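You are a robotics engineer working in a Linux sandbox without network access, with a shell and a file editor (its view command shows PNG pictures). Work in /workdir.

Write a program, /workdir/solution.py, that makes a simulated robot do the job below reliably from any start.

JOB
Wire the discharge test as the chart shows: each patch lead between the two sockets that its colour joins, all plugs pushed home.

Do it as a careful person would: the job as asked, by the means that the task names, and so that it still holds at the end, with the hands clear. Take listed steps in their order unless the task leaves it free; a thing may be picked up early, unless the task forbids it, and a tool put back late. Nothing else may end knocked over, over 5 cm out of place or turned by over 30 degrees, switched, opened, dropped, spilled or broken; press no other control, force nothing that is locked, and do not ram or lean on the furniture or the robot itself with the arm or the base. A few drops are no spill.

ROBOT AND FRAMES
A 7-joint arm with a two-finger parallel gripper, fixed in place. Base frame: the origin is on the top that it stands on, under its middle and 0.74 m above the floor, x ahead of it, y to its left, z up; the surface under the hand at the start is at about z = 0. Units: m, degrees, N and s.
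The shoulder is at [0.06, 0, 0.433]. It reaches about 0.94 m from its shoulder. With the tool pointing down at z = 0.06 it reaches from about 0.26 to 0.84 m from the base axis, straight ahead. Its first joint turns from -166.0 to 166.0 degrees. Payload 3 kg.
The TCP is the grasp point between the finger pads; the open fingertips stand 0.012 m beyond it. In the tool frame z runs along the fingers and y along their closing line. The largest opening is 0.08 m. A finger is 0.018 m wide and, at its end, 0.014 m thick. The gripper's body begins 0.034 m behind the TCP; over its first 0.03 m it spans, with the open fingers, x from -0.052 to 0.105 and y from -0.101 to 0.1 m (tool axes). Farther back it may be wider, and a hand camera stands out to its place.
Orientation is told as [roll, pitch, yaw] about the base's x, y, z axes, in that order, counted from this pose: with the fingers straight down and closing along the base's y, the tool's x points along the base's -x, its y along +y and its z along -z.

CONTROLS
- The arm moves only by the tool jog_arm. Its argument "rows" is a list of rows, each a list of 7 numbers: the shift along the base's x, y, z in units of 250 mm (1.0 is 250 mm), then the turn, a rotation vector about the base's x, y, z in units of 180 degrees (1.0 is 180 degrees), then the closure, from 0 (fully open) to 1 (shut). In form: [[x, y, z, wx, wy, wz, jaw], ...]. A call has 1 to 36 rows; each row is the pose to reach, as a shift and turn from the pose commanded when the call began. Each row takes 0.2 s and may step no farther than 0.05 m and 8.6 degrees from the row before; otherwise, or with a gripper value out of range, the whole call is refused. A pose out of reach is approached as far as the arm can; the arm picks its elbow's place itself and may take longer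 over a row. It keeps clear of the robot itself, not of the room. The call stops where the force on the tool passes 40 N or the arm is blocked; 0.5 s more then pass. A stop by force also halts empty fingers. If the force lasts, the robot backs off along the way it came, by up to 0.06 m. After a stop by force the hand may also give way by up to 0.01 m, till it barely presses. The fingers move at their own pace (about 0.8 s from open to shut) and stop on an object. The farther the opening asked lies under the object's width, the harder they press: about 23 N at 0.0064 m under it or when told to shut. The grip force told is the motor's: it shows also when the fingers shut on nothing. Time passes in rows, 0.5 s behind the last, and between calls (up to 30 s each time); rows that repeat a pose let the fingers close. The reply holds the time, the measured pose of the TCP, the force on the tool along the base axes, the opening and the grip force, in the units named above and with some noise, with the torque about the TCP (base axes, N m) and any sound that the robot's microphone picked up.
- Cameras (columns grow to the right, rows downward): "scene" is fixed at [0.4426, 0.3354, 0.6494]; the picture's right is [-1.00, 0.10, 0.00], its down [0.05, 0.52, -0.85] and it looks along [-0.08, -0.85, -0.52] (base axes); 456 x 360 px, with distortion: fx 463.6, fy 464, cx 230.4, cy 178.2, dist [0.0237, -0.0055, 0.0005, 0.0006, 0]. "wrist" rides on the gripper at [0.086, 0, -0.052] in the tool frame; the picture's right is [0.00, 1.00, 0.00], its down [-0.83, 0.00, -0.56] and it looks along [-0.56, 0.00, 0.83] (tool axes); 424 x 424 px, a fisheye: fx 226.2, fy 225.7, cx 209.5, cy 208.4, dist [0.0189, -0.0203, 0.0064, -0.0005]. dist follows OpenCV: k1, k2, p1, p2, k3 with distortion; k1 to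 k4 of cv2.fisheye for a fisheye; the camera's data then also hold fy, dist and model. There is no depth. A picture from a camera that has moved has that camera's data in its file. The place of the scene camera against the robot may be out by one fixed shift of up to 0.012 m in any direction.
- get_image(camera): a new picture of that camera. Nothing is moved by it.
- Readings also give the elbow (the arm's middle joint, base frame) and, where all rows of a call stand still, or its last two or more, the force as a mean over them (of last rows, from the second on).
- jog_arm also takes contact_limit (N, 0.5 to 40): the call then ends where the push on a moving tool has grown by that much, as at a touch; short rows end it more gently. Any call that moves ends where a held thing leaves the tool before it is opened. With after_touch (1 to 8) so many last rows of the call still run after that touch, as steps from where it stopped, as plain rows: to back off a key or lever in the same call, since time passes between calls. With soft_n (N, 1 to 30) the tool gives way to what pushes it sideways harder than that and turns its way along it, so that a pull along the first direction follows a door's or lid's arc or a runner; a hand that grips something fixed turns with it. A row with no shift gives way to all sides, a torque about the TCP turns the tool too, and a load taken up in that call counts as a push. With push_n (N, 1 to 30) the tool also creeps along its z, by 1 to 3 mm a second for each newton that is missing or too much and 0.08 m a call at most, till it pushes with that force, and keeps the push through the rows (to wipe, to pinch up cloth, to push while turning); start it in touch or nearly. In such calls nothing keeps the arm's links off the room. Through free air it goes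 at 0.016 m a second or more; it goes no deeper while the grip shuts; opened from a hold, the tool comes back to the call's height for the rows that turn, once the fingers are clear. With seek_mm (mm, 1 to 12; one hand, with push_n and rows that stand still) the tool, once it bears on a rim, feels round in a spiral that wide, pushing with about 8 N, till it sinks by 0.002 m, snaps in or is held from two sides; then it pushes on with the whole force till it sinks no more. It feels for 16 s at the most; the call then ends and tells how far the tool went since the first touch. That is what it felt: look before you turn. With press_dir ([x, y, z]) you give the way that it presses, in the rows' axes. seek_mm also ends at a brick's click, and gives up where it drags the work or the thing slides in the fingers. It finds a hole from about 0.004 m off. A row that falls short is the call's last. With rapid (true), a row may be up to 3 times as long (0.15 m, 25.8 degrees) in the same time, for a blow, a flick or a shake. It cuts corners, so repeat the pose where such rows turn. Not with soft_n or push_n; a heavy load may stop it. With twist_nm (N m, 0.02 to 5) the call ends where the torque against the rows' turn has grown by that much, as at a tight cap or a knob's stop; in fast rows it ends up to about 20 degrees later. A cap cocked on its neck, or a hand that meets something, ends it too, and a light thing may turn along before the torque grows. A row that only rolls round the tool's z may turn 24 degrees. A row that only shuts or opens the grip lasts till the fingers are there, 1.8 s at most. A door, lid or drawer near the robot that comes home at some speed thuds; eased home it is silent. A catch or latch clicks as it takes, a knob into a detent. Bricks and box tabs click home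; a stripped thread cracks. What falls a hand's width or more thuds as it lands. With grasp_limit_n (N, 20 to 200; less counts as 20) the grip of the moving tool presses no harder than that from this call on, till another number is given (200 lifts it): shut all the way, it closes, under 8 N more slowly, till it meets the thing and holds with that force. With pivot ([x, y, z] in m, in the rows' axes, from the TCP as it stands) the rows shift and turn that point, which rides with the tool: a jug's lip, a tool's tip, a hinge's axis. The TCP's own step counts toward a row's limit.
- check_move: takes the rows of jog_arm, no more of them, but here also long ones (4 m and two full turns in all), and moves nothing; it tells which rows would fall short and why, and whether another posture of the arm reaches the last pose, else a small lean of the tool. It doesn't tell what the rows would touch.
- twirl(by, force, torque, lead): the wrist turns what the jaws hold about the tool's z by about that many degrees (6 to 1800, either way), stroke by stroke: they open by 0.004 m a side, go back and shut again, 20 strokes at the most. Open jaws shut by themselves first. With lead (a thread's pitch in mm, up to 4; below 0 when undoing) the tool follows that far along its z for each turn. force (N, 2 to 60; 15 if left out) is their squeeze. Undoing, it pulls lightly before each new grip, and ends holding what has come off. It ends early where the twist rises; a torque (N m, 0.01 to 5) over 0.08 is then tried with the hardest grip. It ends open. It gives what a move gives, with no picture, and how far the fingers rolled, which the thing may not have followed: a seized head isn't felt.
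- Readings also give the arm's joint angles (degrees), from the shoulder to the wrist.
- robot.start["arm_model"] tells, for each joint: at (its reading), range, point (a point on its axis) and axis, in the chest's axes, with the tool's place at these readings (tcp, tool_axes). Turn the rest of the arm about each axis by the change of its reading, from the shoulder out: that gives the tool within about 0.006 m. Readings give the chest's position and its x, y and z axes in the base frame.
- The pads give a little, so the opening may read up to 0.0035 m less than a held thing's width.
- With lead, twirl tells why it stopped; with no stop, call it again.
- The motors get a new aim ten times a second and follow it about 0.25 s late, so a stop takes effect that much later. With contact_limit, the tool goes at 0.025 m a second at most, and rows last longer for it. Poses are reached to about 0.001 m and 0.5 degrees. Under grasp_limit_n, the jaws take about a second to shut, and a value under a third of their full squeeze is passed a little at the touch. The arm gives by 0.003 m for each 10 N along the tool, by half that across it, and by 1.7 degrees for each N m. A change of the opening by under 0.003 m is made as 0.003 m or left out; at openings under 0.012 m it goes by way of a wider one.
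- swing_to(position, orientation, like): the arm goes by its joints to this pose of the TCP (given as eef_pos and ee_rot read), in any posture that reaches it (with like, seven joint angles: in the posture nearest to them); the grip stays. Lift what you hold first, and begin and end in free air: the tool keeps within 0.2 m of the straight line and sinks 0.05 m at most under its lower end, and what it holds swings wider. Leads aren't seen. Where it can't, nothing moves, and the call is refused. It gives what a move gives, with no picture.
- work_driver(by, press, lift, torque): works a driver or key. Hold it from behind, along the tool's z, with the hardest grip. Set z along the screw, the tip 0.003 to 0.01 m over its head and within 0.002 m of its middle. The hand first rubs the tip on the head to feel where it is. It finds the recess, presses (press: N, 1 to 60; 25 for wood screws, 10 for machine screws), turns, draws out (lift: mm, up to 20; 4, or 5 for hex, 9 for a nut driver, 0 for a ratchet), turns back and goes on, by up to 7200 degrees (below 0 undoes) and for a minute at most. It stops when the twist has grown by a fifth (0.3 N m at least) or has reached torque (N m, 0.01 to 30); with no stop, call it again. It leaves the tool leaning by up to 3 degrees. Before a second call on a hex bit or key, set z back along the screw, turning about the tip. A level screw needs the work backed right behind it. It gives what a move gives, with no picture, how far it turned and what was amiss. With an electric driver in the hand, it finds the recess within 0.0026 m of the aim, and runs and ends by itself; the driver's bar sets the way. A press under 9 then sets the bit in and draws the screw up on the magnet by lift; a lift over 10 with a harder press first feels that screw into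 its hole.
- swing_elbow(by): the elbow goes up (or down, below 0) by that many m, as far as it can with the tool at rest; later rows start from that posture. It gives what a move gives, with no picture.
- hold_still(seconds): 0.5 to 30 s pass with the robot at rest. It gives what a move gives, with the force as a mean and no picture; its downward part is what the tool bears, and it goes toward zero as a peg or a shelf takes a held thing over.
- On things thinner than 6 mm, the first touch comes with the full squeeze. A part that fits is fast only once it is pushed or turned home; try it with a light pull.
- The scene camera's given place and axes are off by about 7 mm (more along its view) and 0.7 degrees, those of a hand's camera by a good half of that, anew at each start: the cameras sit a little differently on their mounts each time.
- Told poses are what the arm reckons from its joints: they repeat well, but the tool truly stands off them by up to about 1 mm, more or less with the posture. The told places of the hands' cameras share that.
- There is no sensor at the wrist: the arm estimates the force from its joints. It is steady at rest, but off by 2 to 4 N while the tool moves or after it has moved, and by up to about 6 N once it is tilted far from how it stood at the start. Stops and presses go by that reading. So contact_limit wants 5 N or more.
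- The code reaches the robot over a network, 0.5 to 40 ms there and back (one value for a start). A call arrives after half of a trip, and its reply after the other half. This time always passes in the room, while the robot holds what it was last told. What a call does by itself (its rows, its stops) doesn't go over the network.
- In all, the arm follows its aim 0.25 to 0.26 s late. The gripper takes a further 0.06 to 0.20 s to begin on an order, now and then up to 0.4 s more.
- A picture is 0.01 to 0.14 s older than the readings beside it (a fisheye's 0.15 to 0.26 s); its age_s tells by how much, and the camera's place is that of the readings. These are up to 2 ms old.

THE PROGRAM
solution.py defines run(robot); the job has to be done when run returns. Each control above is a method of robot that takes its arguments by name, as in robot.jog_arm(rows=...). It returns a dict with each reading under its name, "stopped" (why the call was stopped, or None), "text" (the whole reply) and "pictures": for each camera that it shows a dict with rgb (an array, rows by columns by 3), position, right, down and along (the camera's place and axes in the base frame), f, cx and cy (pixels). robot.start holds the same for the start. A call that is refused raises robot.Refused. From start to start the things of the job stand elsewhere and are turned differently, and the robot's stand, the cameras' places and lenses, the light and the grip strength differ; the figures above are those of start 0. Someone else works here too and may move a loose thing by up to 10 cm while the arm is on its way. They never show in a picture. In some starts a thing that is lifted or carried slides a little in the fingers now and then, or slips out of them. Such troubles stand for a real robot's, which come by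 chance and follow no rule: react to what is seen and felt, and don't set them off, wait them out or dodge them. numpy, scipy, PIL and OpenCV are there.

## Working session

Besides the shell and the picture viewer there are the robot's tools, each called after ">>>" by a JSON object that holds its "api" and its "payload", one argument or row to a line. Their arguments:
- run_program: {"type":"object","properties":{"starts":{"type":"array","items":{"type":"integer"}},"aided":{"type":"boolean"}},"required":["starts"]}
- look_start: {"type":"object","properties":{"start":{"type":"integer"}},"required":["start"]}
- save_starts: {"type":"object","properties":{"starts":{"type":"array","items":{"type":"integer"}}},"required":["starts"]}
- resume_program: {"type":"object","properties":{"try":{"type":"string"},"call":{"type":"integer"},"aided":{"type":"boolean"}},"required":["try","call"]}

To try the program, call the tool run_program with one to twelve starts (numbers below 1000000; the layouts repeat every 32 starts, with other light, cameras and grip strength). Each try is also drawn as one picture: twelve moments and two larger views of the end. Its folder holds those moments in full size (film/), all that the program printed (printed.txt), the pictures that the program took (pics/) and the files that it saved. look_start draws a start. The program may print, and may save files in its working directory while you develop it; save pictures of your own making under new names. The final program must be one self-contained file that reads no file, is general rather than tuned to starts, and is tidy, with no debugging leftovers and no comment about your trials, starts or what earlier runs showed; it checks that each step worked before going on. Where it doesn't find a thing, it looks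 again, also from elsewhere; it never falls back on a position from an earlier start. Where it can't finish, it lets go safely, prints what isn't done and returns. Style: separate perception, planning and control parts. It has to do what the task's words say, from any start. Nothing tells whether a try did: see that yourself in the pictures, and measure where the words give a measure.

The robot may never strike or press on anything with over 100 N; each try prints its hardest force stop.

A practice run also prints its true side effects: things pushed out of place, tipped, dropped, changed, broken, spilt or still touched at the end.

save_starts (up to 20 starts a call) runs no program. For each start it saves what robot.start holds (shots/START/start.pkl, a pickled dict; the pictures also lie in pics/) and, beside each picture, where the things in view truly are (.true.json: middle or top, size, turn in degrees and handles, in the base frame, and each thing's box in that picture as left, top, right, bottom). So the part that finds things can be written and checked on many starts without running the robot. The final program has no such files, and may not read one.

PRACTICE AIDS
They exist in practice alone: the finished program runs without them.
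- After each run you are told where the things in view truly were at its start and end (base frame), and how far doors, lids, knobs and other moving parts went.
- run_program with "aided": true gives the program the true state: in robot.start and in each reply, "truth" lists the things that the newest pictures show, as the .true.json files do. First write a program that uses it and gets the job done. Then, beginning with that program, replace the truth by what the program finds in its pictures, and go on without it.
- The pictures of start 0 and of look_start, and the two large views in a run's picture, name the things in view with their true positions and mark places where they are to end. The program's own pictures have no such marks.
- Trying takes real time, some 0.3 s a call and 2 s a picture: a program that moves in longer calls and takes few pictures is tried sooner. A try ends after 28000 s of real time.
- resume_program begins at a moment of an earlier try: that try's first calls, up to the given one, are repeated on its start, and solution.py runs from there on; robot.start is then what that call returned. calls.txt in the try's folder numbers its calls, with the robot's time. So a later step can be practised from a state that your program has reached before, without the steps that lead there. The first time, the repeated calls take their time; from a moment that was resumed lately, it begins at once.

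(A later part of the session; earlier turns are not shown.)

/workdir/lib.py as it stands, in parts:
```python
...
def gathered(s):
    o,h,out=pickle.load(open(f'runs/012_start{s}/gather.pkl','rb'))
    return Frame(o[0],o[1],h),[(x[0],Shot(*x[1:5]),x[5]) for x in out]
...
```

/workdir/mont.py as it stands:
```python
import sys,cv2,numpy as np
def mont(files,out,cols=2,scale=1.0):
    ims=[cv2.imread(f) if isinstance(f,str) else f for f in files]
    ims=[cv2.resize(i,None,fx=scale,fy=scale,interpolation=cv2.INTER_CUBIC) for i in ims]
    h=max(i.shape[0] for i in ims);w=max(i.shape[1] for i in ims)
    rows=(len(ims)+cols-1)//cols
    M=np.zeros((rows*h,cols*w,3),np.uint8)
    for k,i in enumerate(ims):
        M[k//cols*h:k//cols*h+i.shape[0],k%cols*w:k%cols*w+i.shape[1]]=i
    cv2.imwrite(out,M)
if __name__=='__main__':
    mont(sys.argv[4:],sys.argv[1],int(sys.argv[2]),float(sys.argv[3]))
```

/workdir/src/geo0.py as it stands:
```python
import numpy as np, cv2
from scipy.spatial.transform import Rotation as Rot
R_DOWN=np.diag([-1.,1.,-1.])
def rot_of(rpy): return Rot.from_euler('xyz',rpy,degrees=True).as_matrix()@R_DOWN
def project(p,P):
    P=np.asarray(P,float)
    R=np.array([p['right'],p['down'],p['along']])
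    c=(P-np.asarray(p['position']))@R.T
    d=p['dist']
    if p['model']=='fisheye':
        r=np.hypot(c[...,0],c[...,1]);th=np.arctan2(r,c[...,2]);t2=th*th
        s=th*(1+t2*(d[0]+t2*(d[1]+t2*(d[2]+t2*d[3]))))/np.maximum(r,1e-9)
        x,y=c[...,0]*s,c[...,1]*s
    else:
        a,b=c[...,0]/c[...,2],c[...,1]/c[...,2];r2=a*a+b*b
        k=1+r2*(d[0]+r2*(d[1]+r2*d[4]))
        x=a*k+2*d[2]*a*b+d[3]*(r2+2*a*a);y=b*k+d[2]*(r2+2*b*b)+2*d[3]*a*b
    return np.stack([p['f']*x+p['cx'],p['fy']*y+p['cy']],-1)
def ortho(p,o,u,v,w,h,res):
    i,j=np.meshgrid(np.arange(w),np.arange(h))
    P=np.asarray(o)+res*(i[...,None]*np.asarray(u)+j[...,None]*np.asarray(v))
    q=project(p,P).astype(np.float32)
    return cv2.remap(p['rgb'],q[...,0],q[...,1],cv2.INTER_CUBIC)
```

```bash
cd /workdir; cat src/parts/3a_plan.py src/parts/4a_arm.py; cat lib.py t_plan.py src/gather.py t_cal.py
```

```text
# ======================================================================================
# Planning
# ======================================================================================

GRIP_RISE = 0.0095          # of the TCP over a plug's axis: the fingertips pass over cords
PINCH_HEIGHT = 0.0125       # of the TCP when it pinches a cord on the table
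LAST_JOINT_MIDDLE = -10.0   # of the turns that the wrist and a swing of the elbow allow
SHORT_CORD, LONG_CORD = 0.3, 0.8
RESCUE_COST = 2.5           # costs are counted in moves of a plug
HAND_OUTLINE = np.vstack([grid([-0.016, 0.016], np.linspace(-0.102, 0.102, 13)),
                          grid([0.035, 0.052], [-0.015, 0.015]),
                          grid([-0.107, -0.085, -0.06], [-0.025, 0.025])]) @ [1, 1j]
PARKING_SPOTS = grid([-0.085, -0.11, -0.135, -0.16, -0.19, -0.215], np.arange(-8, 9) * BOX_PITCH / 4, [PLUG_WIDTH / 2])


@dataclass(frozen=True)
class Grasp:
    pose: Pose
    opening: float
    cost: float


@dataclass(frozen=True)
class Step:
    """Take a plug (or its cord) and put it into a socket, or let go of it at a pose."""

    plug: Plug
    grasp: Grasp
    cost: float
    socket: int = None
    release: Pose = None
    by_cord: bool = False


# ---- Where the hand can go -------------------------------------------------------------


def azimuth(positions, frame):
    """The heading of the line from the shoulder to each place, in the bench frame."""
    return bearing(frame.to_base(positions) - SHOULDER) - frame.heading


def within_reach(positions, yaws, frame, up=UP):
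    """Whether the arm reaches these poses, with the hand standing along up."""
    out = positions - frame.from_base(SHOULDER)
    last_joint = wrapped(bearing(out) - yaws, LAST_JOINT_MIDDLE)
    swing = np.radians(bearing(out) - np.maximum(last_joint - 105.0, 0.0))
    side = np.stack([np.cos(swing), np.sin(swing), np.zeros_like(swing)], -1)
    side = side - np.multiply.outer(side @ up, up)
    wrist = out + 0.207 * up - 0.088 * side / np.linalg.norm(side, axis=-1, keepdims=True)
    return (np.linalg.norm(wrist, axis=-1) < 0.71) & (np.linalg.norm(out[..., :2], axis=-1) > 0.228) & (last_joint < 155.0)


def hand_fits(positions, yaws, frame):
    """Whether the upright hand can stand low over the table at these poses."""
    yaws = np.broadcast_to(yaws, positions.shape[:-1])
    flat = HAND_OUTLINE * np.exp(1j * np.radians(yaws))[..., None]
    outline = positions[..., None, :] * [1, 1, 0] + np.stack([flat.real, flat.imag, np.zeros(flat.shape)], -1)
    clear = ((distance_to_box(outline[..., :2], ROW_OF_BOXES[:, :2]) > 0.0035)
             & (distance_to_box(frame.to_base(outline)[..., :2], ROBOT_PLATE[:, :2]) > 0.022)
             & (outline[..., 0] < ROW_OF_BOXES[1, 0]))
    return clear.all(-1) & within_reach(positions, yaws, frame)


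def roll_to_reach(position, frame):
    """The least roll about a plug's pin with which the arm reaches a place."""
    rolls = np.arange(0.0, 20.0)
    return next((roll for roll in rolls if within_reach(position, 0.0, frame, turned(roll * AHEAD) @ UP)), rolls[-1])


def finger_room(positions, yaws, half_spans, obstacles):
    """For each pose, how far the nearest obstacle point lies from what the fingers sweep."""
    nearby = obstacles[np.linalg.norm(obstacles[:, :2] - positions[:, :2].mean(0), axis=1) < 0.3]
    local = (nearby[:, :2] @ [1, 1j] - (positions[:, :2] @ [1, 1j])[:, None]) * np.exp(-1j * np.radians(yaws))[:, None]
    return np.hypot(np.maximum(np.abs(local.real) - FINGER_WIDTH / 2, 0.0),
                    np.maximum(np.abs(local.imag) - np.reshape(half_spans, (-1, 1)), 0.0)).min(1, initial=1.0)


def distance_to(points, obstacles):
    """The level distance from each point to the nearest obstacle point."""
    return cKDTree(obstacles[:, :2]).query(points[..., :2])[0] if len(obstacles) else np.ones(points.shape[:-1])


def footprint(plugs):
    """Points round the bodies of these plugs and along their pins and sleeves."""
    shape = np.vstack([grid(np.linspace(-0.5, 0.5, 9) * PLUG_LENGTH, [-PLUG_WIDTH / 2, PLUG_WIDTH / 2], [0.0]),
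                       grid([-0.025, -0.02, 0.021, 0.026, 0.031, 0.036], [-0.002, 0.002], [0.0])])
    return np.array([plug.centre + shape @ plug.axes.T for plug in plugs]).reshape(-1, 3)


def seated_plug(colour, socket):
    """A plug as it sits in the socket at this place."""
    return Plug(colour, socket - PLUG_LENGTH / 2 * AHEAD)


def cost_of_twist(twist):
    return 0.5 * (twist / 20.0) ** 2


class Planner:
    """Chooses the next step from how the leads lie.

    A lead is plugged in once no other plug lies in its bay, the strip of table that its cord
    will cover. The short leads are springy, so they are walked there, one plug at a time.
    Where the leads block each other's bays, one is first walked out of the way."""

    def __init__(self, bench, wiring, seated, loose, table, failed):
        self.bench, self.frame, self.wiring = bench, bench.frame, wiring
        self.seated, self.loose, self.table, self.failed = seated, loose, table, failed
        self.hanging = grid(np.arange(-0.09, 0.0, 0.005), bench.sockets[sorted(seated), 1], [SOCKET_HEIGHT])

    def next_step(self):
        """The best step, or None if there is none."""
        colours = [colour for colour in COLOURS if self.plugs(colour)]
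        begun = [colour for colour in colours if self.is_short(colour) and len(self.free_sockets(colour)) == 1]
        choices = ((self.plug_in(colour) for colour in begun),
                   (self.plug_in(colour) for colour in colours if not self.is_short(colour)),
                   (self.plug_in(colour) for colour in colours if self.is_short(colour)),
                   (self.walk(colour, aside=True) for colour in colours if self.is_in_the_way(colour)),
                   (self.plug_in(colour, regardless=True) for colour in colours))
        for choice in choices:
            steps = [step for step in choice if step]
            if steps:
                return min(steps, key=lambda step: step.cost)
        return None

    # ---- The state of the job

    def plugs(self, colour):
        return [plug for plug in self.loose if plug.colour == colour]

    def others(self, colour):
        return [plug for plug in self.loose if plug.colour != colour]

    def free_sockets(self, colour):
        """The lead's empty sockets, from right to left."""
        return sorted(set(self.wiring[colour]) - self.seated, key=lambda socket: self.bench.sockets[socket, 1])

    def is_short(self, colour):
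        return np.ptp(self.bench.sockets[self.wiring[colour], 1]) < SHORT_CORD / 2

    def in_bay(self, points, sockets):
        lanes = self.bench.sockets[list(sockets), 1]
        return (points[..., 0] > -0.175) & (np.abs(points[..., 1, None] - lanes) < 0.034).any(-1)

    def in_other_bays(self, points, colour):
        return self.in_bay(points, [socket for other in COLOURS if other != colour for socket in self.free_sockets(other)])

    def is_blocked(self, colour, sockets):
        return any(self.in_bay(plug.centre, sockets) for plug in self.others(colour))

    def is_in_the_way(self, colour):
        plugs = self.plugs(colour)
        return self.is_short(colour) and len(plugs) == 2 and any(self.in_other_bays(p.centre, colour) for p in plugs)

    def foreign_cords(self, colour):
        return self.table.cord_points([other for other in COLOURS if other != colour])

    # ---- Grasps

    def cost_of_failures(self, positions, yaws):
        return sum(1.0 * (np.linalg.norm(positions - pose.position, axis=1) < 0.005) * (np.abs(wrapped(yaws - pose.yaw)) < 7.0)
                   + 0.7 * (np.linalg.norm(positions - pose.position, axis=1) < 0.02) for pose in self.failed)

    def grasp(self, plug, backwards=False):
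        """The best grasp of a plug's body, or None. Closing fingers turn a plug into line."""
        along, twist, play = grid([-0.002, -0.008, 0.004], np.arange(-30.0, 31.0, 10.0), [0.012, 0.006]).T
        height = plug.centre[2] if plug.centre[2] > 0.009 else PLUG_WIDTH / 2
        positions = plug.along(along) * [1, 1, 0] + (height + GRIP_RISE) * UP
        yaws = plug.heading + twist + 180.0 * backwards
        openings = PLUG_WIDTH / np.cos(np.radians(twist)) + FINGER_WIDTH * np.tan(np.radians(np.abs(twist))) + play
        spans = openings / 2 + FINGER_THICKNESS
        neighbours = [other for other in self.loose if np.linalg.norm(other.centre - plug.centre) > 0.008]
        room = np.minimum(finger_room(positions, yaws, spans, footprint(neighbours)),
                          finger_room(positions, yaws, spans + 0.016, self.hanging))
        costs = (cost_of_twist(twist) + 0.3 * (along != -0.002) + 0.15 * (play < 0.01) + 0.7 * ramp(room, 0.005, 0.001)
                 + 0.2 * (finger_room(positions, yaws, spans, self.foreign_cords(plug.colour)) == 0.0)
                 + self.cost_of_failures(positions, yaws))
        costs[(room < 0.001) | ~hand_fits(positions, yaws, self.frame)] = np.inf
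        costs[np.abs(yaws - wrapped(yaws, azimuth(positions, self.frame) - LAST_JOINT_MIDDLE)) % 360.0 > 1.0] = np.inf
        best = costs.argmin()
        unwinds = backwards or wrapped(yaws[best], 100.0) < 200.0
        if costs[best] > RESCUE_COST or plug.score == 0.0 or not unwinds:
            return None
        return Grasp(Pose(positions[best], yaws[best]), openings[best], costs[best])

    def cost_to_take(self, positions, headings):
        """What it will likely cost to take plugs that lie there, allowing for some doubt."""
        twists = np.arange(-36.0, 37.0, 12.0)
        yaws = np.asarray(headings)[..., None] + twists
        fits = hand_fits(np.broadcast_to(positions[..., None, :] + GRIP_RISE * UP, (*yaws.shape, 3)), yaws, self.frame)
        fits &= wrapped(yaws, 100.0) < 200.0
        return np.mean([np.where(fits & (np.abs(twists - doubt) < 30.0), cost_of_twist(twists - doubt), RESCUE_COST).min(-1)
                        for doubt in (-12.0, 0.0, 12.0)], axis=0)

    def cost_to_park(self, spots, colour):
        """What it costs to lay a plug down at these spots, with its pin toward the boxes."""
        plugs, cords = footprint(self.others(colour)), self.foreign_cords(colour)
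        gap = distance_to(spots[:, None] + grid([-0.012, 0.0, 0.025], [0.0], [0.0]), plugs).min(1)
        trail = distance_to(spots[:, None] + grid(np.arange(-0.14, -0.03, 0.01), [0.0], [0.0]), plugs).min(1)
        on_cord = distance_to(spots[:, None] + grid([-0.012, 0.0, 0.012], [0.0], [0.0]), cords).min(1)
        costs = 0.6 * ramp(gap, 0.05, 0.03) + 0.5 * (trail < 0.02) + 0.25 * ramp(on_cord, 0.025, 0.01)
        under_leads = self.in_bay(spots, [socket for socket in self.seated if socket not in self.wiring[colour]])
        fits = hand_fits(spots + GRIP_RISE * UP, 0.0, self.frame) & hand_fits(spots - 0.008 * AHEAD, 0.0, self.frame)
        return np.where(fits & (gap > 0.03) & ~under_leads, costs + 0.1 * (spots[:, 0] < -0.2), np.inf)

    # ---- Steps

    def take(self, plug, cost, socket=None, spot=None):
        """The step that takes a plug to a socket or a spot, or one that makes it fit to be taken."""
        grasp = self.grasp(plug)
        if grasp is None:
            step = self.turn_round(plug) or self.tug(plug)
            return step and replace(step, cost=cost + RESCUE_COST + step.cost)
        release = None if spot is None else Pose(spot + GRIP_RISE * UP - 0.002 * AHEAD)
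        return Step(plug, grasp, cost + grasp.cost, socket, release)

    def plug_in(self, colour, regardless=False):
        """The next step toward plugging a lead in; None while its bay is blocked."""
        plugs, sockets = sorted(self.plugs(colour), key=lambda plug: plug.centre[1]), self.free_sockets(colour)
        if len(plugs) < len(sockets):
            sockets = [min(sockets, key=lambda socket: abs(self.bench.sockets[socket, 1] - plugs[0].centre[1]))]
        if self.is_short(colour) and len(self.free_sockets(colour)) == 2:
            is_free = regardless or not self.is_blocked(colour, sockets)
            return self.walk(colour) if len(plugs) == 2 and is_free else None
        steps = [self.take(plug, 1.0, socket) for plug, socket in zip(plugs, sockets)
                 if regardless or not self.is_blocked(colour, [socket])]
        return min((step for step in steps if step), key=lambda step: step.cost, default=None)

    def walk(self, colour, aside=False):
        """The first of the cheapest moves, by its two plugs in turn, that plug a short lead in.

        With aside, they only bring it out of the other leads' bays."""
        plugs, sockets = self.plugs(colour), self.free_sockets(colour)
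        leftward = np.cross(UP, AHEAD + sum(direction(plug.heading) for plug in plugs))
        plugs.sort(key=lambda plug: plug.centre @ leftward)
        seats = [seated_plug(colour, self.bench.sockets[socket]).centre for socket in sockets]
        places = np.vstack([[plug.centre for plug in plugs], seats, PARKING_SPOTS])
        swings = np.arange(-96.0, 97.0, 8.0)
        taking = self.cost_to_take(places[:, None], np.broadcast_to(swings, (len(places), len(swings))))
        taking[2:4] = np.inf
        parking = np.concatenate([np.full(4, np.inf), self.cost_to_park(PARKING_SPOTS, colour)])

        # Tables by [side, place of the plug just moved, place of the other one].
        ahead, left = np.moveaxis((places[:, None] - places)[..., :2], 2, 0)
        moving, then_taking, ending = np.full((3, 2, len(places), len(places)), np.inf)
        way_left = 6.0 * np.linalg.norm(places - np.mean(seats, axis=0), axis=1)
        for side, outward in enumerate((-1.0, 1.0)):
            apart, span = outward * left, np.hypot(ahead, left)
            arrival = parking.copy()
            arrival[2 + side] = np.inf if aside else 0.0
            strain = 0.5 * ramp(span, 0.13, 0.19) ** 2 + 0.3 * ramp(ahead, -0.06, -0.1) + 0.3 * ramp(apart, 0.055, 0.04)
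            moving[side] = np.where((apart > 0.04) & (ahead > -0.1) & (span < 0.19), 1.0 + arrival[:, None] + strain, np.inf)
            swing = -outward * (300.0 * (apart - 0.064) + 420.0 * np.maximum(ahead, 0.0))
            then_taking[side] = taking[np.arange(len(places)), np.abs(swing[..., None] - swings).argmin(-1)]
            if aside:
                settled = np.where(self.in_other_bays(places, colour), np.inf, way_left)
                ending[side] = settled[:, None] + settled + then_taking[side]
            else:
                ending[side, 2 + side, 3 - side] = 0.0
        to_go = ending
        for _ in range(10):
            to_go = np.minimum(ending, then_taking + (moving + to_go).min(1)[::-1, :, None])

        steps = []
        for side, plug in enumerate(plugs):
            totals = (moving + to_go)[side, :, 1 - side] - aside * way_left[:2].sum()
            place = totals.argmin()
            if np.isfinite(totals[place]):
                goal = {"socket": sockets[side]} if place == 2 + side else {"spot": places[place]}
                steps.append(self.take(plug, totals[place], **goal))
        return min((step for step in steps if step), key=lambda step: step.cost, default=None)

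    def turn_round(self, plug):
        """The step that takes a plug which points the wrong way, and lays it down straight."""
        grasp = self.grasp(plug, backwards=True) if wrapped(plug.heading) < -50.0 else None
        if grasp is None:
            return None
        costs = self.cost_to_park(PARKING_SPOTS, plug.colour) + 20.0 * np.linalg.norm(PARKING_SPOTS - plug.centre, axis=1)
        costs[~hand_fits(PARKING_SPOTS + GRIP_RISE * UP, 180.0, self.frame)] = np.inf
        costs[distance_to(PARKING_SPOTS, footprint([p for p in self.plugs(plug.colour) if p is not plug])) < 0.035] = np.inf
        if costs.min() > 2.5:
            return None
        return Step(plug, grasp, 0.0, release=Pose(PARKING_SPOTS[costs.argmin()] + GRIP_RISE * UP, 180.0))

    def pinch(self, plug):
        """The best pinch of a plug's cord and the cord's course from there to the plug, or None."""
        cord = self.table.trace_cord(plug)
        usable = np.flatnonzero(cord.is_plain & (cord.lengths > 0.035) & (cord.lengths < (0.13 if self.is_short(plug.colour) else 0.5)))
        if not len(usable):
            return None
        index, twist = grid(usable, [0, -20, 20, 180, 160, 200]).T
        positions = np.column_stack([cord.points[index], np.full(len(index), PINCH_HEIGHT)])
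        yaws = cord.headings[index] + twist
        opening, span = 0.016, 0.008 + FINGER_THICKNESS
        costs = (8.0 * cord.lengths[index] + cost_of_twist(wrapped(2 * twist) / 2) + 0.3 * np.abs(wrapped(yaws - 45.0)) / 180.0
                 + self.cost_of_failures(positions, yaws)
                 + 2.0 * ramp(finger_room(positions, yaws, span, self.foreign_cords(plug.colour)), 0.004, 0.0))
        room = np.minimum(finger_room(positions, yaws, span, footprint(self.loose)),
                          finger_room(positions, yaws, span + 0.016, self.hanging))
        costs[(room < 0.003) | (positions[:, 0] < -0.315) | ~hand_fits(positions, yaws, self.frame)] = np.inf
        best = costs.argmin()
        if not np.isfinite(costs[best]):
            return None
        return Grasp(Pose(positions[best], yaws[best]), opening, costs[best]), cord.course(index[best])

    def tug(self, plug):
        """The step that drags a plug by its cord to where it can be taken."""
        found = self.pinch(plug)
        if found is None:
            return None
        grasp, course = found
        length, heading = grid([0.03, 0.05, 0.08, 0.11, 0.15, 0.2, 0.25], np.arange(0.0, 360.0, 15.0)).T
        pulls = length[:, None] * np.column_stack([np.cos(np.radians(heading)), np.sin(np.radians(heading))])
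        ends = grasp.pose.position + pulls @ np.eye(2, 3)

        # Each link of the cord follows the one before it.
        chain = np.tile(course, (len(pulls), 1, 1))
        links = np.linalg.norm(np.diff(course, axis=0), axis=1)
        obstacles = footprint([other for other in self.loose if other is not plug])
        swept = np.zeros(len(pulls))
        for _ in range(25):
            chain[:, 0] += pulls / 25
            for link, size in enumerate(links):
                offset = chain[:, link + 1] - chain[:, link]
                chain[:, link + 1] = chain[:, link] + offset * np.minimum(size / np.linalg.norm(offset, axis=1), 1.0)[:, None]
            swept += (distance_to(chain, obstacles).min(1) < 0.01) / 25
        places = np.column_stack([chain[:, -1], np.full(len(pulls), PLUG_WIDTH / 2)])
        headings = bearing(chain[:, -1] - chain[:, -2])

        good_spots = PARKING_SPOTS[self.cost_to_take(PARKING_SPOTS, np.zeros(len(PARKING_SPOTS))) == 0.0]
        short_of = places + 0.3 * (plug.centre - places)
        costs = (self.cost_to_take(places, headings) + 0.5 * self.cost_to_take(short_of, headings)
                 + 15.0 * distance_to(places, good_spots) + 3.0 * length + swept + 0.3 * np.abs(headings) / 90.0
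                 + 2.0 * ramp(distance_to(places, np.vstack([obstacles, self.hanging])), 0.045, 0.025)
                 + 5.0 * ramp(np.linalg.norm(places - plug.centre, axis=1), 0.025, 0.0))
        yaws = np.full(len(pulls), grasp.pose.yaw)
        allowed = hand_fits(ends, yaws, self.frame) & (ends[:, 0] > -0.3)
        allowed &= finger_room(ends, yaws, 0.008 + FINGER_THICKNESS, np.vstack([obstacles, self.hanging])) > 0.005
        for socket in self.seated & set(self.wiring[plug.colour]):
            slack = (SHORT_CORD if self.is_short(plug.colour) else LONG_CORD) + 0.025 - links.sum()
            allowed &= np.linalg.norm(ends - (self.bench.sockets[socket] - 0.04 * AHEAD), axis=1) < 0.85 * slack
        if not allowed.any():
            return None
        best = np.where(allowed, costs, np.inf).argmin()
        return Step(plug, grasp, 0.1 * costs[best], release=replace(grasp.pose, position=ends[best]), by_cord=True)


# ======================================================================================
# Control
# ======================================================================================


class Arm:
    """Moves the tool through poses of the bench frame and keeps track of what was commanded."""

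    ROWS_PER_CALL = 20

    def __init__(self, robot):
        self.robot = robot
        self.frame = Frame()
        self.reply = robot.start
        self.opening = FULL_OPENING
        self.aim = self.told_place()

    def told_place(self):
        """The measured position and axes of the tool in the base frame."""
        turn = Rotation.from_euler("xyz", self.reply["ee_rot"], degrees=True)
        return np.array(self.reply["eef_pos"]), turn.as_matrix() @ FINGERS_DOWN

    def in_bench(self, position, axes):
        return Pose.of(self.frame.from_base(position), self.frame.axes.T @ axes)

    @property
    def pose(self):
        """The commanded pose."""
        return self.in_bench(*self.aim)

    @property
    def measured(self):
        return self.in_bench(*self.told_place())

    @property
    def force(self):
        return np.array(self.reply["force"]) @ self.frame.axes

    @property
    def width(self):
        return self.reply["grip_width"]

    def path(self, targets, step):
        """Poses in short steps through the targets, turning the way that the last joint allows."""
        def numbers(pose, last_joint):
            yaw = wrapped(pose.yaw, azimuth(pose.position, self.frame) - last_joint)
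            return np.array([*pose.position, yaw, pose.roll, pose.pitch])

        start, poses = numbers(self.pose, self.reply["joint angles"][6]), []
        for target in targets:
            change = numbers(target, LAST_JOINT_MIDDLE) - start
            count = 1 + int(max(np.linalg.norm(change[:3]) / step, np.linalg.norm(change[3:]) / 7.5))
            between = start + np.outer(np.arange(1, count + 1) / count, change)
            poses += [Pose(row[:3], *row[3:]) for row in between]
            start = between[-1]
        return poses

    def jog(self, poses, **options):
        position, axes = self.aim
        closure = 1.0 - self.opening / FULL_OPENING
        places = [(self.frame.to_base(pose.position), self.frame.axes @ pose.axes) for pose in poses]
        rows = [[*((p - position) / 0.25), *(Rotation.from_matrix(a @ axes.T).as_rotvec() / np.pi), closure]
                for p, a in places]
        self.reply = self.robot.jog_arm(rows=np.array(rows).tolist(), **options)
        resynced = self.reply["stopped"] or "commanded pose is now" in self.reply["text"]
        self.aim = self.told_place() if resynced else places[-1]

    def push(self, *targets, step=0.04, rest=1, **options):
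        """Goes through the targets; tells whether it did so without a stop."""
        poses = self.path(targets, step)
        poses += poses[-1:] * rest
        for first in range(0, len(poses), self.ROWS_PER_CALL):
            self.jog(poses[first:first + self.ROWS_PER_CALL], **options)
            if self.reply["stopped"]:
                return False
        return True

    def move(self, *targets, **options):
        """Goes through free air to the last of the targets, and checks that it got there."""
        for attempt in range(2):
            if not self.push(*targets[-attempt:], **options):
                raise Setback("the arm was stopped on its way")
            if np.linalg.norm(self.measured.position - targets[-1].position) < 0.0025:
                return
            self.aim = self.told_place()
        raise Setback("the arm didn't reach its aim")

    def set_opening(self, opening):
        self.opening = opening
        self.jog([self.pose] * 5)

    def shoot(self, camera="wrist"):
        picture = self.robot.get_image(camera=camera)["pictures"][camera]
        return Shot(picture, *self.told_place(), self.width)

import pickle,glob,time,sys,numpy as np
from mont import mont
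DBG={}
for _f in sorted(glob.glob('/workdir/src/parts/*.py')): exec(compile(open(_f).read(),_f,'exec'))
GS=[0,2,3,4,5,7,9,11,13,14]
def gathered(s):
    o,h,out=pickle.load(open(f'runs/012_start{s}/gather.pkl','rb'))
    return Frame(o[0],o[1],h),[(x[0],Shot(*x[1:5]),x[5]) for x in out]
def bgr(a): return np.ascontiguousarray(a[...,::-1])
def bench_for(s):
    o,h,S,m=pickle.load(open('v/benches.pkl','rb'))[s];return Bench(Frame(o[0],o[1],h),S,m)
def true_plugs(truth,b):
    out=[]
    for x in truth:
        if 'plug' in x['name']:
            h=wrapped(x['yaw']+90-b.frame.heading);rise=x['tilt']-90
            out.append(Plug(x['name'].split()[0],b.frame.from_base(np.array(x['centre']))-.0105*direction(h),h,rise))
    return out
def show_map(M,plugs=(),truth=()):
    C=M.colours
    m=np.dstack([C['blue']+C['black'],C['yellow']+C['black'],C['red']+C['yellow']+C['black']])
    m=(np.clip(m,0,1)*200).astype(np.uint8);m[~M.seen]=(0,50,0);m=np.ascontiguousarray(m[::-1,::-1])
    px=lambda p:(int((M.y[-1]-p[1])/M.CELL),int((M.x[-1]-p[0])/M.CELL))
    for p in plugs: cv2.arrowedLine(m,px(p.along(-.016)),px(p.along(.036)),(0,255,0),1)
    for p in truth: cv2.circle(m,px(p.centre),2,(255,0,255),-1)
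    return m
def crop(view,plug,img=None,half=40,k=4,outline=True):
    c=view.project(plug.centre).astype(int);im=bgr(view.rgb) if img is None else cv2.cvtColor((img*255).astype(np.uint8),cv2.COLOR_GRAY2BGR)
    im=cv2.copyMakeBorder(im,300,300,300,300,0)[c[1]-half+300:c[1]+half+300,c[0]-half+300:c[0]+half+300]
    im=cv2.resize(im,None,fx=k,fy=k,interpolation=cv2.INTER_CUBIC)
    if outline:
      for part in PLUG_PARTS:
        q=(view.project(plug.centre+part@plug.axes.T)-c+half+.5)*k-.5
        cv2.polylines(im,[cv2.convexHull((q*16).astype(np.int32))],True,(0,255,0),1,cv2.LINE_AA,4)
    return im
exec(open('lib.py').read())
W={'red': [1, 2], 'yellow': [3, 4], 'blue': [5, 6], 'black': [0, 7]}
def desc(st):
    if st is None: return None
    f=lambda v:np.round(np.array(v[:2])*1000).astype(int).tolist()
    return f"{st.plug.colour} {f(st.plug.centre)} h{st.plug.heading:.0f} grasp {f(st.grasp.pose.position)} y{st.grasp.pose.yaw:.0f} o{st.grasp.opening*1000:.0f} c{st.grasp.cost:.1f} -> "+(f"socket {st.socket}" if st.socket is not None else f"{f(st.release.position)} y{st.release.yaw:.0f}")+(' CORD' if st.by_cord else '')+f" cost {st.cost:.1f}"
if __name__=='__main__':
  ims=[]
  for s in GS:
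    f,o=gathered(s);b=bench_for(s)
    M=TableMap([View(x[1],b) for x in o[8:11]])
    loose=[p for c in COLOURS for p in M.loose_plugs(c)[:2]];seated=set();print('start',s)
    im=show_map(M,loose);px=lambda p:(int((M.y[-1]-p[1])/M.CELL),int((M.x[-1]-p[0])/M.CELL))
    for k in range(25):
        t=time.time();st=Planner(b,W,seated,loose,M,[]).next_step();print('   ',desc(st),round(time.time()-t,1))
        if st is None:break
        loose=[p for p in loose if p is not st.plug]
        if st.by_cord:
            cv2.arrowedLine(im,px(st.grasp.pose.position),px(st.release.position),(255,0,255),2)
            loose.append(replace(st.plug,centre=np.array([-.12,np.sign(st.plug.centre[1])*.2,.0065]) if st.plug.colour=='black' else st.plug.centre-.05*AHEAD))
        elif st.socket is not None: seated.add(st.socket)
        else: loose.append(replace(st.plug,centre=st.release.position-GRIP_RISE*UP,heading=0))
        if len(seated)==8:break
    ims.append(im)
  mont(ims,'v/a.png',3,1)

import pickle
def run(robot):
    arm=Arm(robot);arm.frame=find_row(robot.start['pictures']['scene'])
    P=lambda x,y,z,*a:Pose(np.array([x,y,z]),*a)
    arm.move(P(-.1,0,.33))
    out=[]
    gi=robot.get_image
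    for name,p in [('high',P(-.07,0,.2)),('chart',P(.02,0,.24,0,0,-25)),
        ('cal',P(-.10,-.14,.12)),('cal',P(-.04,-.14,.10,50)),('cal',P(-.05,0,.10,-25)),('cal',P(-.07,0,.075,0,0,-15)),('cal',P(-.06,.14,.08)),('cal',P(-.03,.14,.10,50)),
        ('sur',P(-.07,.16,.17,0,0,20)),('sur',P(-.07,0,.17,0,0,20)),('sur',P(-.07,-.18,.17,0,0,20))]:
        try: arm.move(p,rest=2)
        except Setback as e: print(name,e,arm.reply['text'])
        r=gi(camera='wrist')
        out.append((name,r['pictures']['wrist'],*arm.told_place(),arm.width,r['truth'],arm.reply['joint angles']))
        print(name,np.round((arm.measured.position-p.position)*1000,1),np.round(arm.reply['joint angles']).astype(int).tolist()) if np.linalg.norm(arm.measured.position-p.position)>.0012 else 0
    pickle.dump((arm.frame.origin,arm.frame.heading,out),open('gather.pkl','wb'))
exec(open('lib.py').read())
B={}
for s in GS:
    f,o=gathered(s);t=time.time()
    p=o[0][1].picture
    x,sc=best_place(Camera(p,f),box_colour_maps(p['rgb']),row_pattern(),grid(np.arange(-.03,.031,.01),np.arange(-.03,.031,.01),np.arange(-6,7,2.)))
    f2=Frame(*f.to_base(np.r_[x[:2],0])[:2],f.heading+x[2])
    b=measure_bench([x[1] for x in o[2:]],f2);D=DBG
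    r=D['misfit'](D['change']);n=len(D['seen'])
    J=least_squares(D['misfit'],D['change'],max_nfev=1).jac;sd=np.sqrt(np.diag(np.linalg.inv(J.T@J)))*D['spread']
    print(s,'coarse',np.round(1000*b.frame.from_base(f.origin)[:2]),round(f.heading-b.frame.heading,1),'2nd',round(sc,2),np.round(1000*b.frame.from_base(f2.origin)[:2]),round(f2.heading-b.frame.heading,1),'n',n,D['agreeing'].sum(),np.bincount(D['sockets'],minlength=8),np.bincount(D['pictures']),'rms',round(np.std(r[:2*n])*.4,2),round(time.time()-t,1))
    print('    hd',round(b.frame.heading,2),'z',round(b.sockets[0,2]*1000,1),'du',np.round((b.sockets[:,1]-SOCKET_OFFSETS)*1000,1),'mount',np.round(b.mount[:3]*1000,1),np.round(b.mount[3:],2),'sd',np.round(sd[[0,1,3,12,13,14]]*1000,1))
    g=p['rgb'].max(2)>25;yy,xx=np.nonzero(g[:60]);print('    circle',round(np.percentile(np.hypot(xx-p['cx'],yy-p['cy']),99.8)/p['f'],3),p['f'],p['rgb'].shape)
    B[s]=(b.frame.origin,b.frame.heading,b.sockets,b.mount)
pickle.dump(B,open('v/benches.pkl','wb'))
```

View /workdir/start0/pics/000_scene.png

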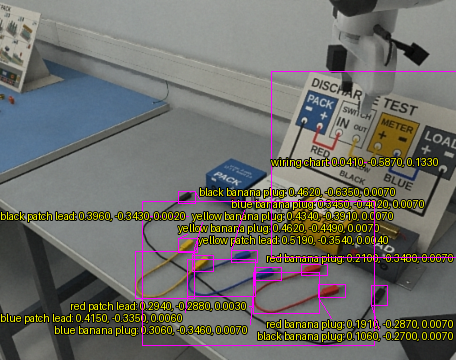

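```bash
cd /workdir; ls src runs; cat t_hand.py; echo ------; cat t_gap.py; echo -----; tail -n 75 solution.py
```

```text
runs:
002_start1
003_start10
004_start10
005_start10
006_start10
007_start10
008_start10
009_start10
010_start10
011_start10
012_start0
012_start11
012_start13
012_start14
012_start2
012_start3
012_start4
012_start5
012_start7
012_start9
013_start0

src:
exp_base.py
gather.py
geo0.py
parts
import sys;sys.path.insert(0,'src')
from geo0 import *
import pickle
from mont import mont
ims=[]
for s in (1,3,5,6,9,10,12,15):
    d=pickle.load(open(f'shots/{s}/start.pkl','rb'));p=d['pictures']['scene']
    im=ortho(p,[-.35,.4,.1],[1,0,0],[0,-1,0],460,460,.8/460)[...,::-1].copy()
    im=np.clip(im*2.,0,255).astype(np.uint8)
    for k in np.arange(-.3,.45,.1):
        cv2.line(im,(int((k+.35)*575),0),(int((k+.35)*575),460),(0,255,0) if abs(k)>.01 else (0,0,255),1)
        cv2.line(im,(0,int((.4-k)*575)),(460,int((.4-k)*575)),(0,255,0) if abs(k)>.01 else (0,0,255),1)
    ims.append(im)
for s in (1,10,5,0):
    d=pickle.load(open(f'shots/{s}/start.pkl','rb'));p=d['pictures']['scene']
    im=ortho(p,np.array(d['eef_pos'])+[-.14,0,.2],[1,0,0],[0,0,-1],460,460,.23/460)[...,::-1].copy()
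    for k in np.arange(-.1,.1,.05): cv2.line(im,(int((k+.14)*2000),0),(int((k+.14)*2000),460),(0,255,0),1)
    for k in (0,.034,.064,.1): cv2.line(im,(0,int((.2-k)*2000)),(460,int((.2-k)*2000)),(0,255,0),1)
    ims.append(im)
mont(ims,'v/a.png',4,1)
------
exec(open('t_ba.py').read().split("x=np.r_[.465")[0])
x=pickle.load(open('v/x10.pkl','rb'))
S,n,u=socks(x)
log=pickle.load(open('runs/004_start10/log.pkl','rb'))
W=[(a,l['pictures']['wrist']) for a,l in log if 'wrist' in l['pictures']]
ims=[]
for k in (-3,-2,-1):
    q=corr(W[k][1],x[6:12])
    c=S[5].copy();c[2]=.0425
    im=ortho(q,c-.06*n+.02*u,n,-u,900,400,1e-4)[...,::-1].copy()
    im=np.clip(im*2.,0,255).astype(np.uint8)
    for xx in range(0,900,50): cv2.line(im,(xx,0),(xx,30 if xx%100==0 else 15),(0,255,0),2)
    cv2.line(im,(600,0),(600,400),(0,255,0),1);cv2.line(im,(0,200),(900,200),(0,255,0),1)
    ims.append(im)
from mont import mont
mont(ims,'v/a.png',3,.6)
for a,p in W[-6:-2]: print(np.round([(a['eef_pos']-S[5])@v for v in (n,u,z)],4),a['moment'])
-----
    @property
    def force(self):
        return np.array(self.reply["force"]) @ self.frame.axes

    @property
    def width(self):
        return self.reply["grip_width"]

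    def path(self, targets, step):
        """Poses in short steps through the targets, turning the way that the last joint allows."""
        def numbers(pose, last_joint):
            yaw = wrapped(pose.yaw, azimuth(pose.position, self.frame) - last_joint)
            return np.array([*pose.position, yaw, pose.roll, pose.pitch])

        start, poses = numbers(self.pose, self.reply["joint angles"][6]), []
        for target in targets:
            change = numbers(target, LAST_JOINT_MIDDLE) - start
            count = 1 + int(max(np.linalg.norm(change[:3]) / step, np.linalg.norm(change[3:]) / 7.5))
            between = start + np.outer(np.arange(1, count + 1) / count, change)
            poses += [Pose(row[:3], *row[3:]) for row in between]
            start = between[-1]
        return poses

    def jog(self, poses, **options):
        position, axes = self.aim
        closure = 1.0 - self.opening / FULL_OPENING
        places = [(self.frame.to_base(pose.position), self.frame.axes @ pose.axes) for pose in poses]
        rows = [[*((p - position) / 0.25), *(Rotation.from_matrix(a @ axes.T).as_rotvec() / np.pi), closure]
                for p, a in places]
        self.reply = self.robot.jog_arm(rows=np.array(rows).tolist(), **options)
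        resynced = self.reply["stopped"] or "commanded pose is now" in self.reply["text"]
        self.aim = self.told_place() if resynced else places[-1]

    def push(self, *targets, step=0.04, rest=1, **options):
        """Goes through the targets; tells whether it did so without a stop."""
        poses = self.path(targets, step)
        poses += poses[-1:] * rest
        for first in range(0, len(poses), self.ROWS_PER_CALL):
            self.jog(poses[first:first + self.ROWS_PER_CALL], **options)
            if self.reply["stopped"]:
                return False
        return True

    def move(self, *targets, **options):
        """Goes through free air to the last of the targets, and checks that it got there."""
        for attempt in range(2):
            if not self.push(*targets[-attempt:], **options):
                raise Setback("the arm was stopped on its way")
            if np.linalg.norm(self.measured.position - targets[-1].position) < 0.0025:
                return
            self.aim = self.told_place()
        raise Setback("the arm didn't reach its aim")

    def set_opening(self, opening):
        self.opening = opening
        self.jog([self.pose] * 5)

    def shoot(self, camera="wrist"):
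        picture = self.robot.get_image(camera=camera)["pictures"][camera]
        return Shot(picture, *self.told_place(), self.width)

def run(robot):
    arm=Arm(robot);arm.frame=Frame(*BENCH0)
    P=lambda x,y,z,*a:Pose(np.array([x,y,z]),*a)
    arm.move(P(-.1,0,.33));arm.set_opening(.02)
    for yaw in (0,20,40,70,-20,-40,-65):
        x=-(.102*abs(np.sin(np.radians(yaw)))+.053*np.cos(np.radians(yaw)))-.004
        arm.move(P(x,.12,.06,yaw));arm.move(P(x,.12,.0165,yaw),step=.01);F=arm.force
        for i in range(25):
            arm.push(arm.pose.shifted(.002*AHEAD),rest=0)
            if (arm.force-F)[0]<-6:break
        print(yaw,np.round(arm.measured.position,4),np.round(arm.force-F,1),np.round(np.array(arm.reply['moment'])@arm.frame.axes,2),np.round(arm.reply['joint angles']))
        arm.move(P(x,.12,.0165,yaw),P(x,.12,.06,yaw))

BENCH0=(0.24657403844851788, -0.46339493298291584, 225.12836596211162)
```

```bash
cd /workdir; cat mont.py; ls runs/013*; head -c 3000 runs/013_start*/printed.txt | head -60; python3 - <<'E'
import pickle
exec(open('lib.py').read())
f,o=gathered(0)
for x in o[-2][2]: print(x)
E
```

```text
import sys,cv2,numpy as np
def mont(files,out,cols=2,scale=1.0):
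    ims=[cv2.imread(f) if isinstance(f,str) else f for f in files]
    ims=[cv2.resize(i,None,fx=scale,fy=scale,interpolation=cv2.INTER_CUBIC) for i in ims]
    h=max(i.shape[0] for i in ims);w=max(i.shape[1] for i in ims)
    rows=(len(ims)+cols-1)//cols
    M=np.zeros((rows*h,cols*w,3),np.uint8)
    for k,i in enumerate(ims):
        M[k//cols*h:k//cols*h+i.shape[0],k%cols*w:k%cols*w+i.shape[1]]=i
    cv2.imwrite(out,M)
if __name__=='__main__':
    mont(sys.argv[4:],sys.argv[1],int(sys.argv[2]),float(sys.argv[3]))
calls.txt
film
film.png
pics
printed.txt
solution.py
0 [-0.0508  0.1201  0.0161] [-8.7 -0.8  0.7] [ 0.05 -0.52 -0.19] [-71.  54.  10. 106. -24.  21.  92.]
20 [-0.0508  0.1194  0.0157] [-8.3 -1.2  0. ] [ 0.13 -0.58 -0.1 ] [-74.  55.  13. 106. -30.  23.  76.]
40 [-0.0757  0.1198  0.0162] [-9.2  3.  -2.8] [-0.09 -0.47 -0.37] [-76.  55.  16. 106. -36.  23.  63.]
70 [-0.0982  0.1194  0.0162] [-7.1  2.1  0.3] [-0.06 -0.25 -0.1 ] [-79.  56.  21. 107. -44.  25.  39.]
-20 [-0.0532  0.1194  0.0159] [-8.2 -0.7 -0.9] [ 0.01 -0.4  -0.04] [-60.  53.   1. 108.  -3.  19.  98.]
-40 [-0.0743  0.1186  0.0155] [-8.9 -2.7 -1.7] [ 0.1  -0.52  0.14] [-43.  54. -11. 108.  25.  20. 100.]
-65 [-0.0954  0.1194  0.0157] [-7.  -1.8 -2.2] [ 0.08 -0.5   0.01] [-25.  59. -26. 106.  52.  29. 112.]
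{'name': 'red patch lead', 'centre': [0.294, -0.288, 0.003], 'corners': [[0.24, -0.338, 0.007], [0.343, -0.294, 0.002], [0.329, -0.251, 0.002], [0.221, -0.277, 0.007]], 'top_z': 0.007}
{'name': 'red banana plug', 'centre': [0.21, -0.348, 0.007], 'size': [0.013, 0.013, 0.05], 'yaw': 107.0, 'tilt': 90, 'foot_top_z': [0.0, 0.013]}
{'name': 'red banana plug', 'centre': [0.191, -0.287, 0.007], 'size': [0.013, 0.013, 0.05], 'yaw': 107.0, 'tilt': 90, 'foot_top_z': [0.0, 0.013]}
{'name': 'yellow patch lead', 'centre': [0.519, -0.354, 0.004], 'corners': [[0.484, -0.425, 0.007], [0.568, -0.34, 0.002], [0.538, -0.306, 0.002], [0.456, -0.368, 0.007]], 'top_z': 0.007}
{'name': 'yellow banana plug', 'centre': [0.462, -0.449, 0.007], 'size': [0.013, 0.013, 0.05], 'yaw': 138.0, 'tilt': 89, 'foot_top_z': [0.0, 0.014]}
{'name': 'yellow banana plug', 'centre': [0.434, -0.391, 0.007], 'size': [0.013, 0.013, 0.05], 'yaw': 136.0, 'tilt': 90, 'foot_top_z': [0.0, 0.013]}
{'name': 'blue patch lead', 'centre': [0.415, -0.335, 0.006], 'corners': [[0.374, -0.39, 0.007], [0.465, -0.339, 0.007], [0.447, -0.298, 0.008], [0.336, -0.335, 0.007]], 'top_z': 0.008}
{'name': 'blue banana plug', 'centre': [0.345, -0.402, 0.007], 'size': [0.013, 0.013, 0.05], 'yaw': 112.0, 'tilt': 90, 'foot_top_z': [0.0, 0.013]}
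{'name': 'blue banana plug', 'centre': [0.306, -0.346, 0.007], 'size': [0.013, 0.013, 0.05], 'yaw': 109.0, 'tilt': 90, 'foot_top_z': [0.0, 0.013]}
{'name': 'black patch lead', 'centre': [0.396, -0.343, 0.002], 'corners': [[0.129, -0.248, 0.007], [0.485, -0.612, 0.007], [0.566, -0.513, 0.002], [0.24, -0.171, 0.002]], 'top_z': 0.007}
{'name': 'black banana plug', 'centre': [0.106, -0.27, 0.007], 'size': [0.013, 0.013, 0.05], 'yaw': 134.0, 'tilt': 90, 'foot_top_z': [0.0, 0.013]}
{'name': 'black banana plug', 'centre': [0.462, -0.635, 0.007], 'size': [0.013, 0.013, 0.05], 'yaw': 134.0, 'tilt': 90, 'foot_top_z': [0.0, 0.013]}
{'name': 'wiring chart', 'centre': [0.041, -0.587, 0.133], 'size': [0.42, 0.193, 0.265], 'yaw': 131.0, 'tilt': 0, 'foot_top_z': [0.0, 0.265]}
```

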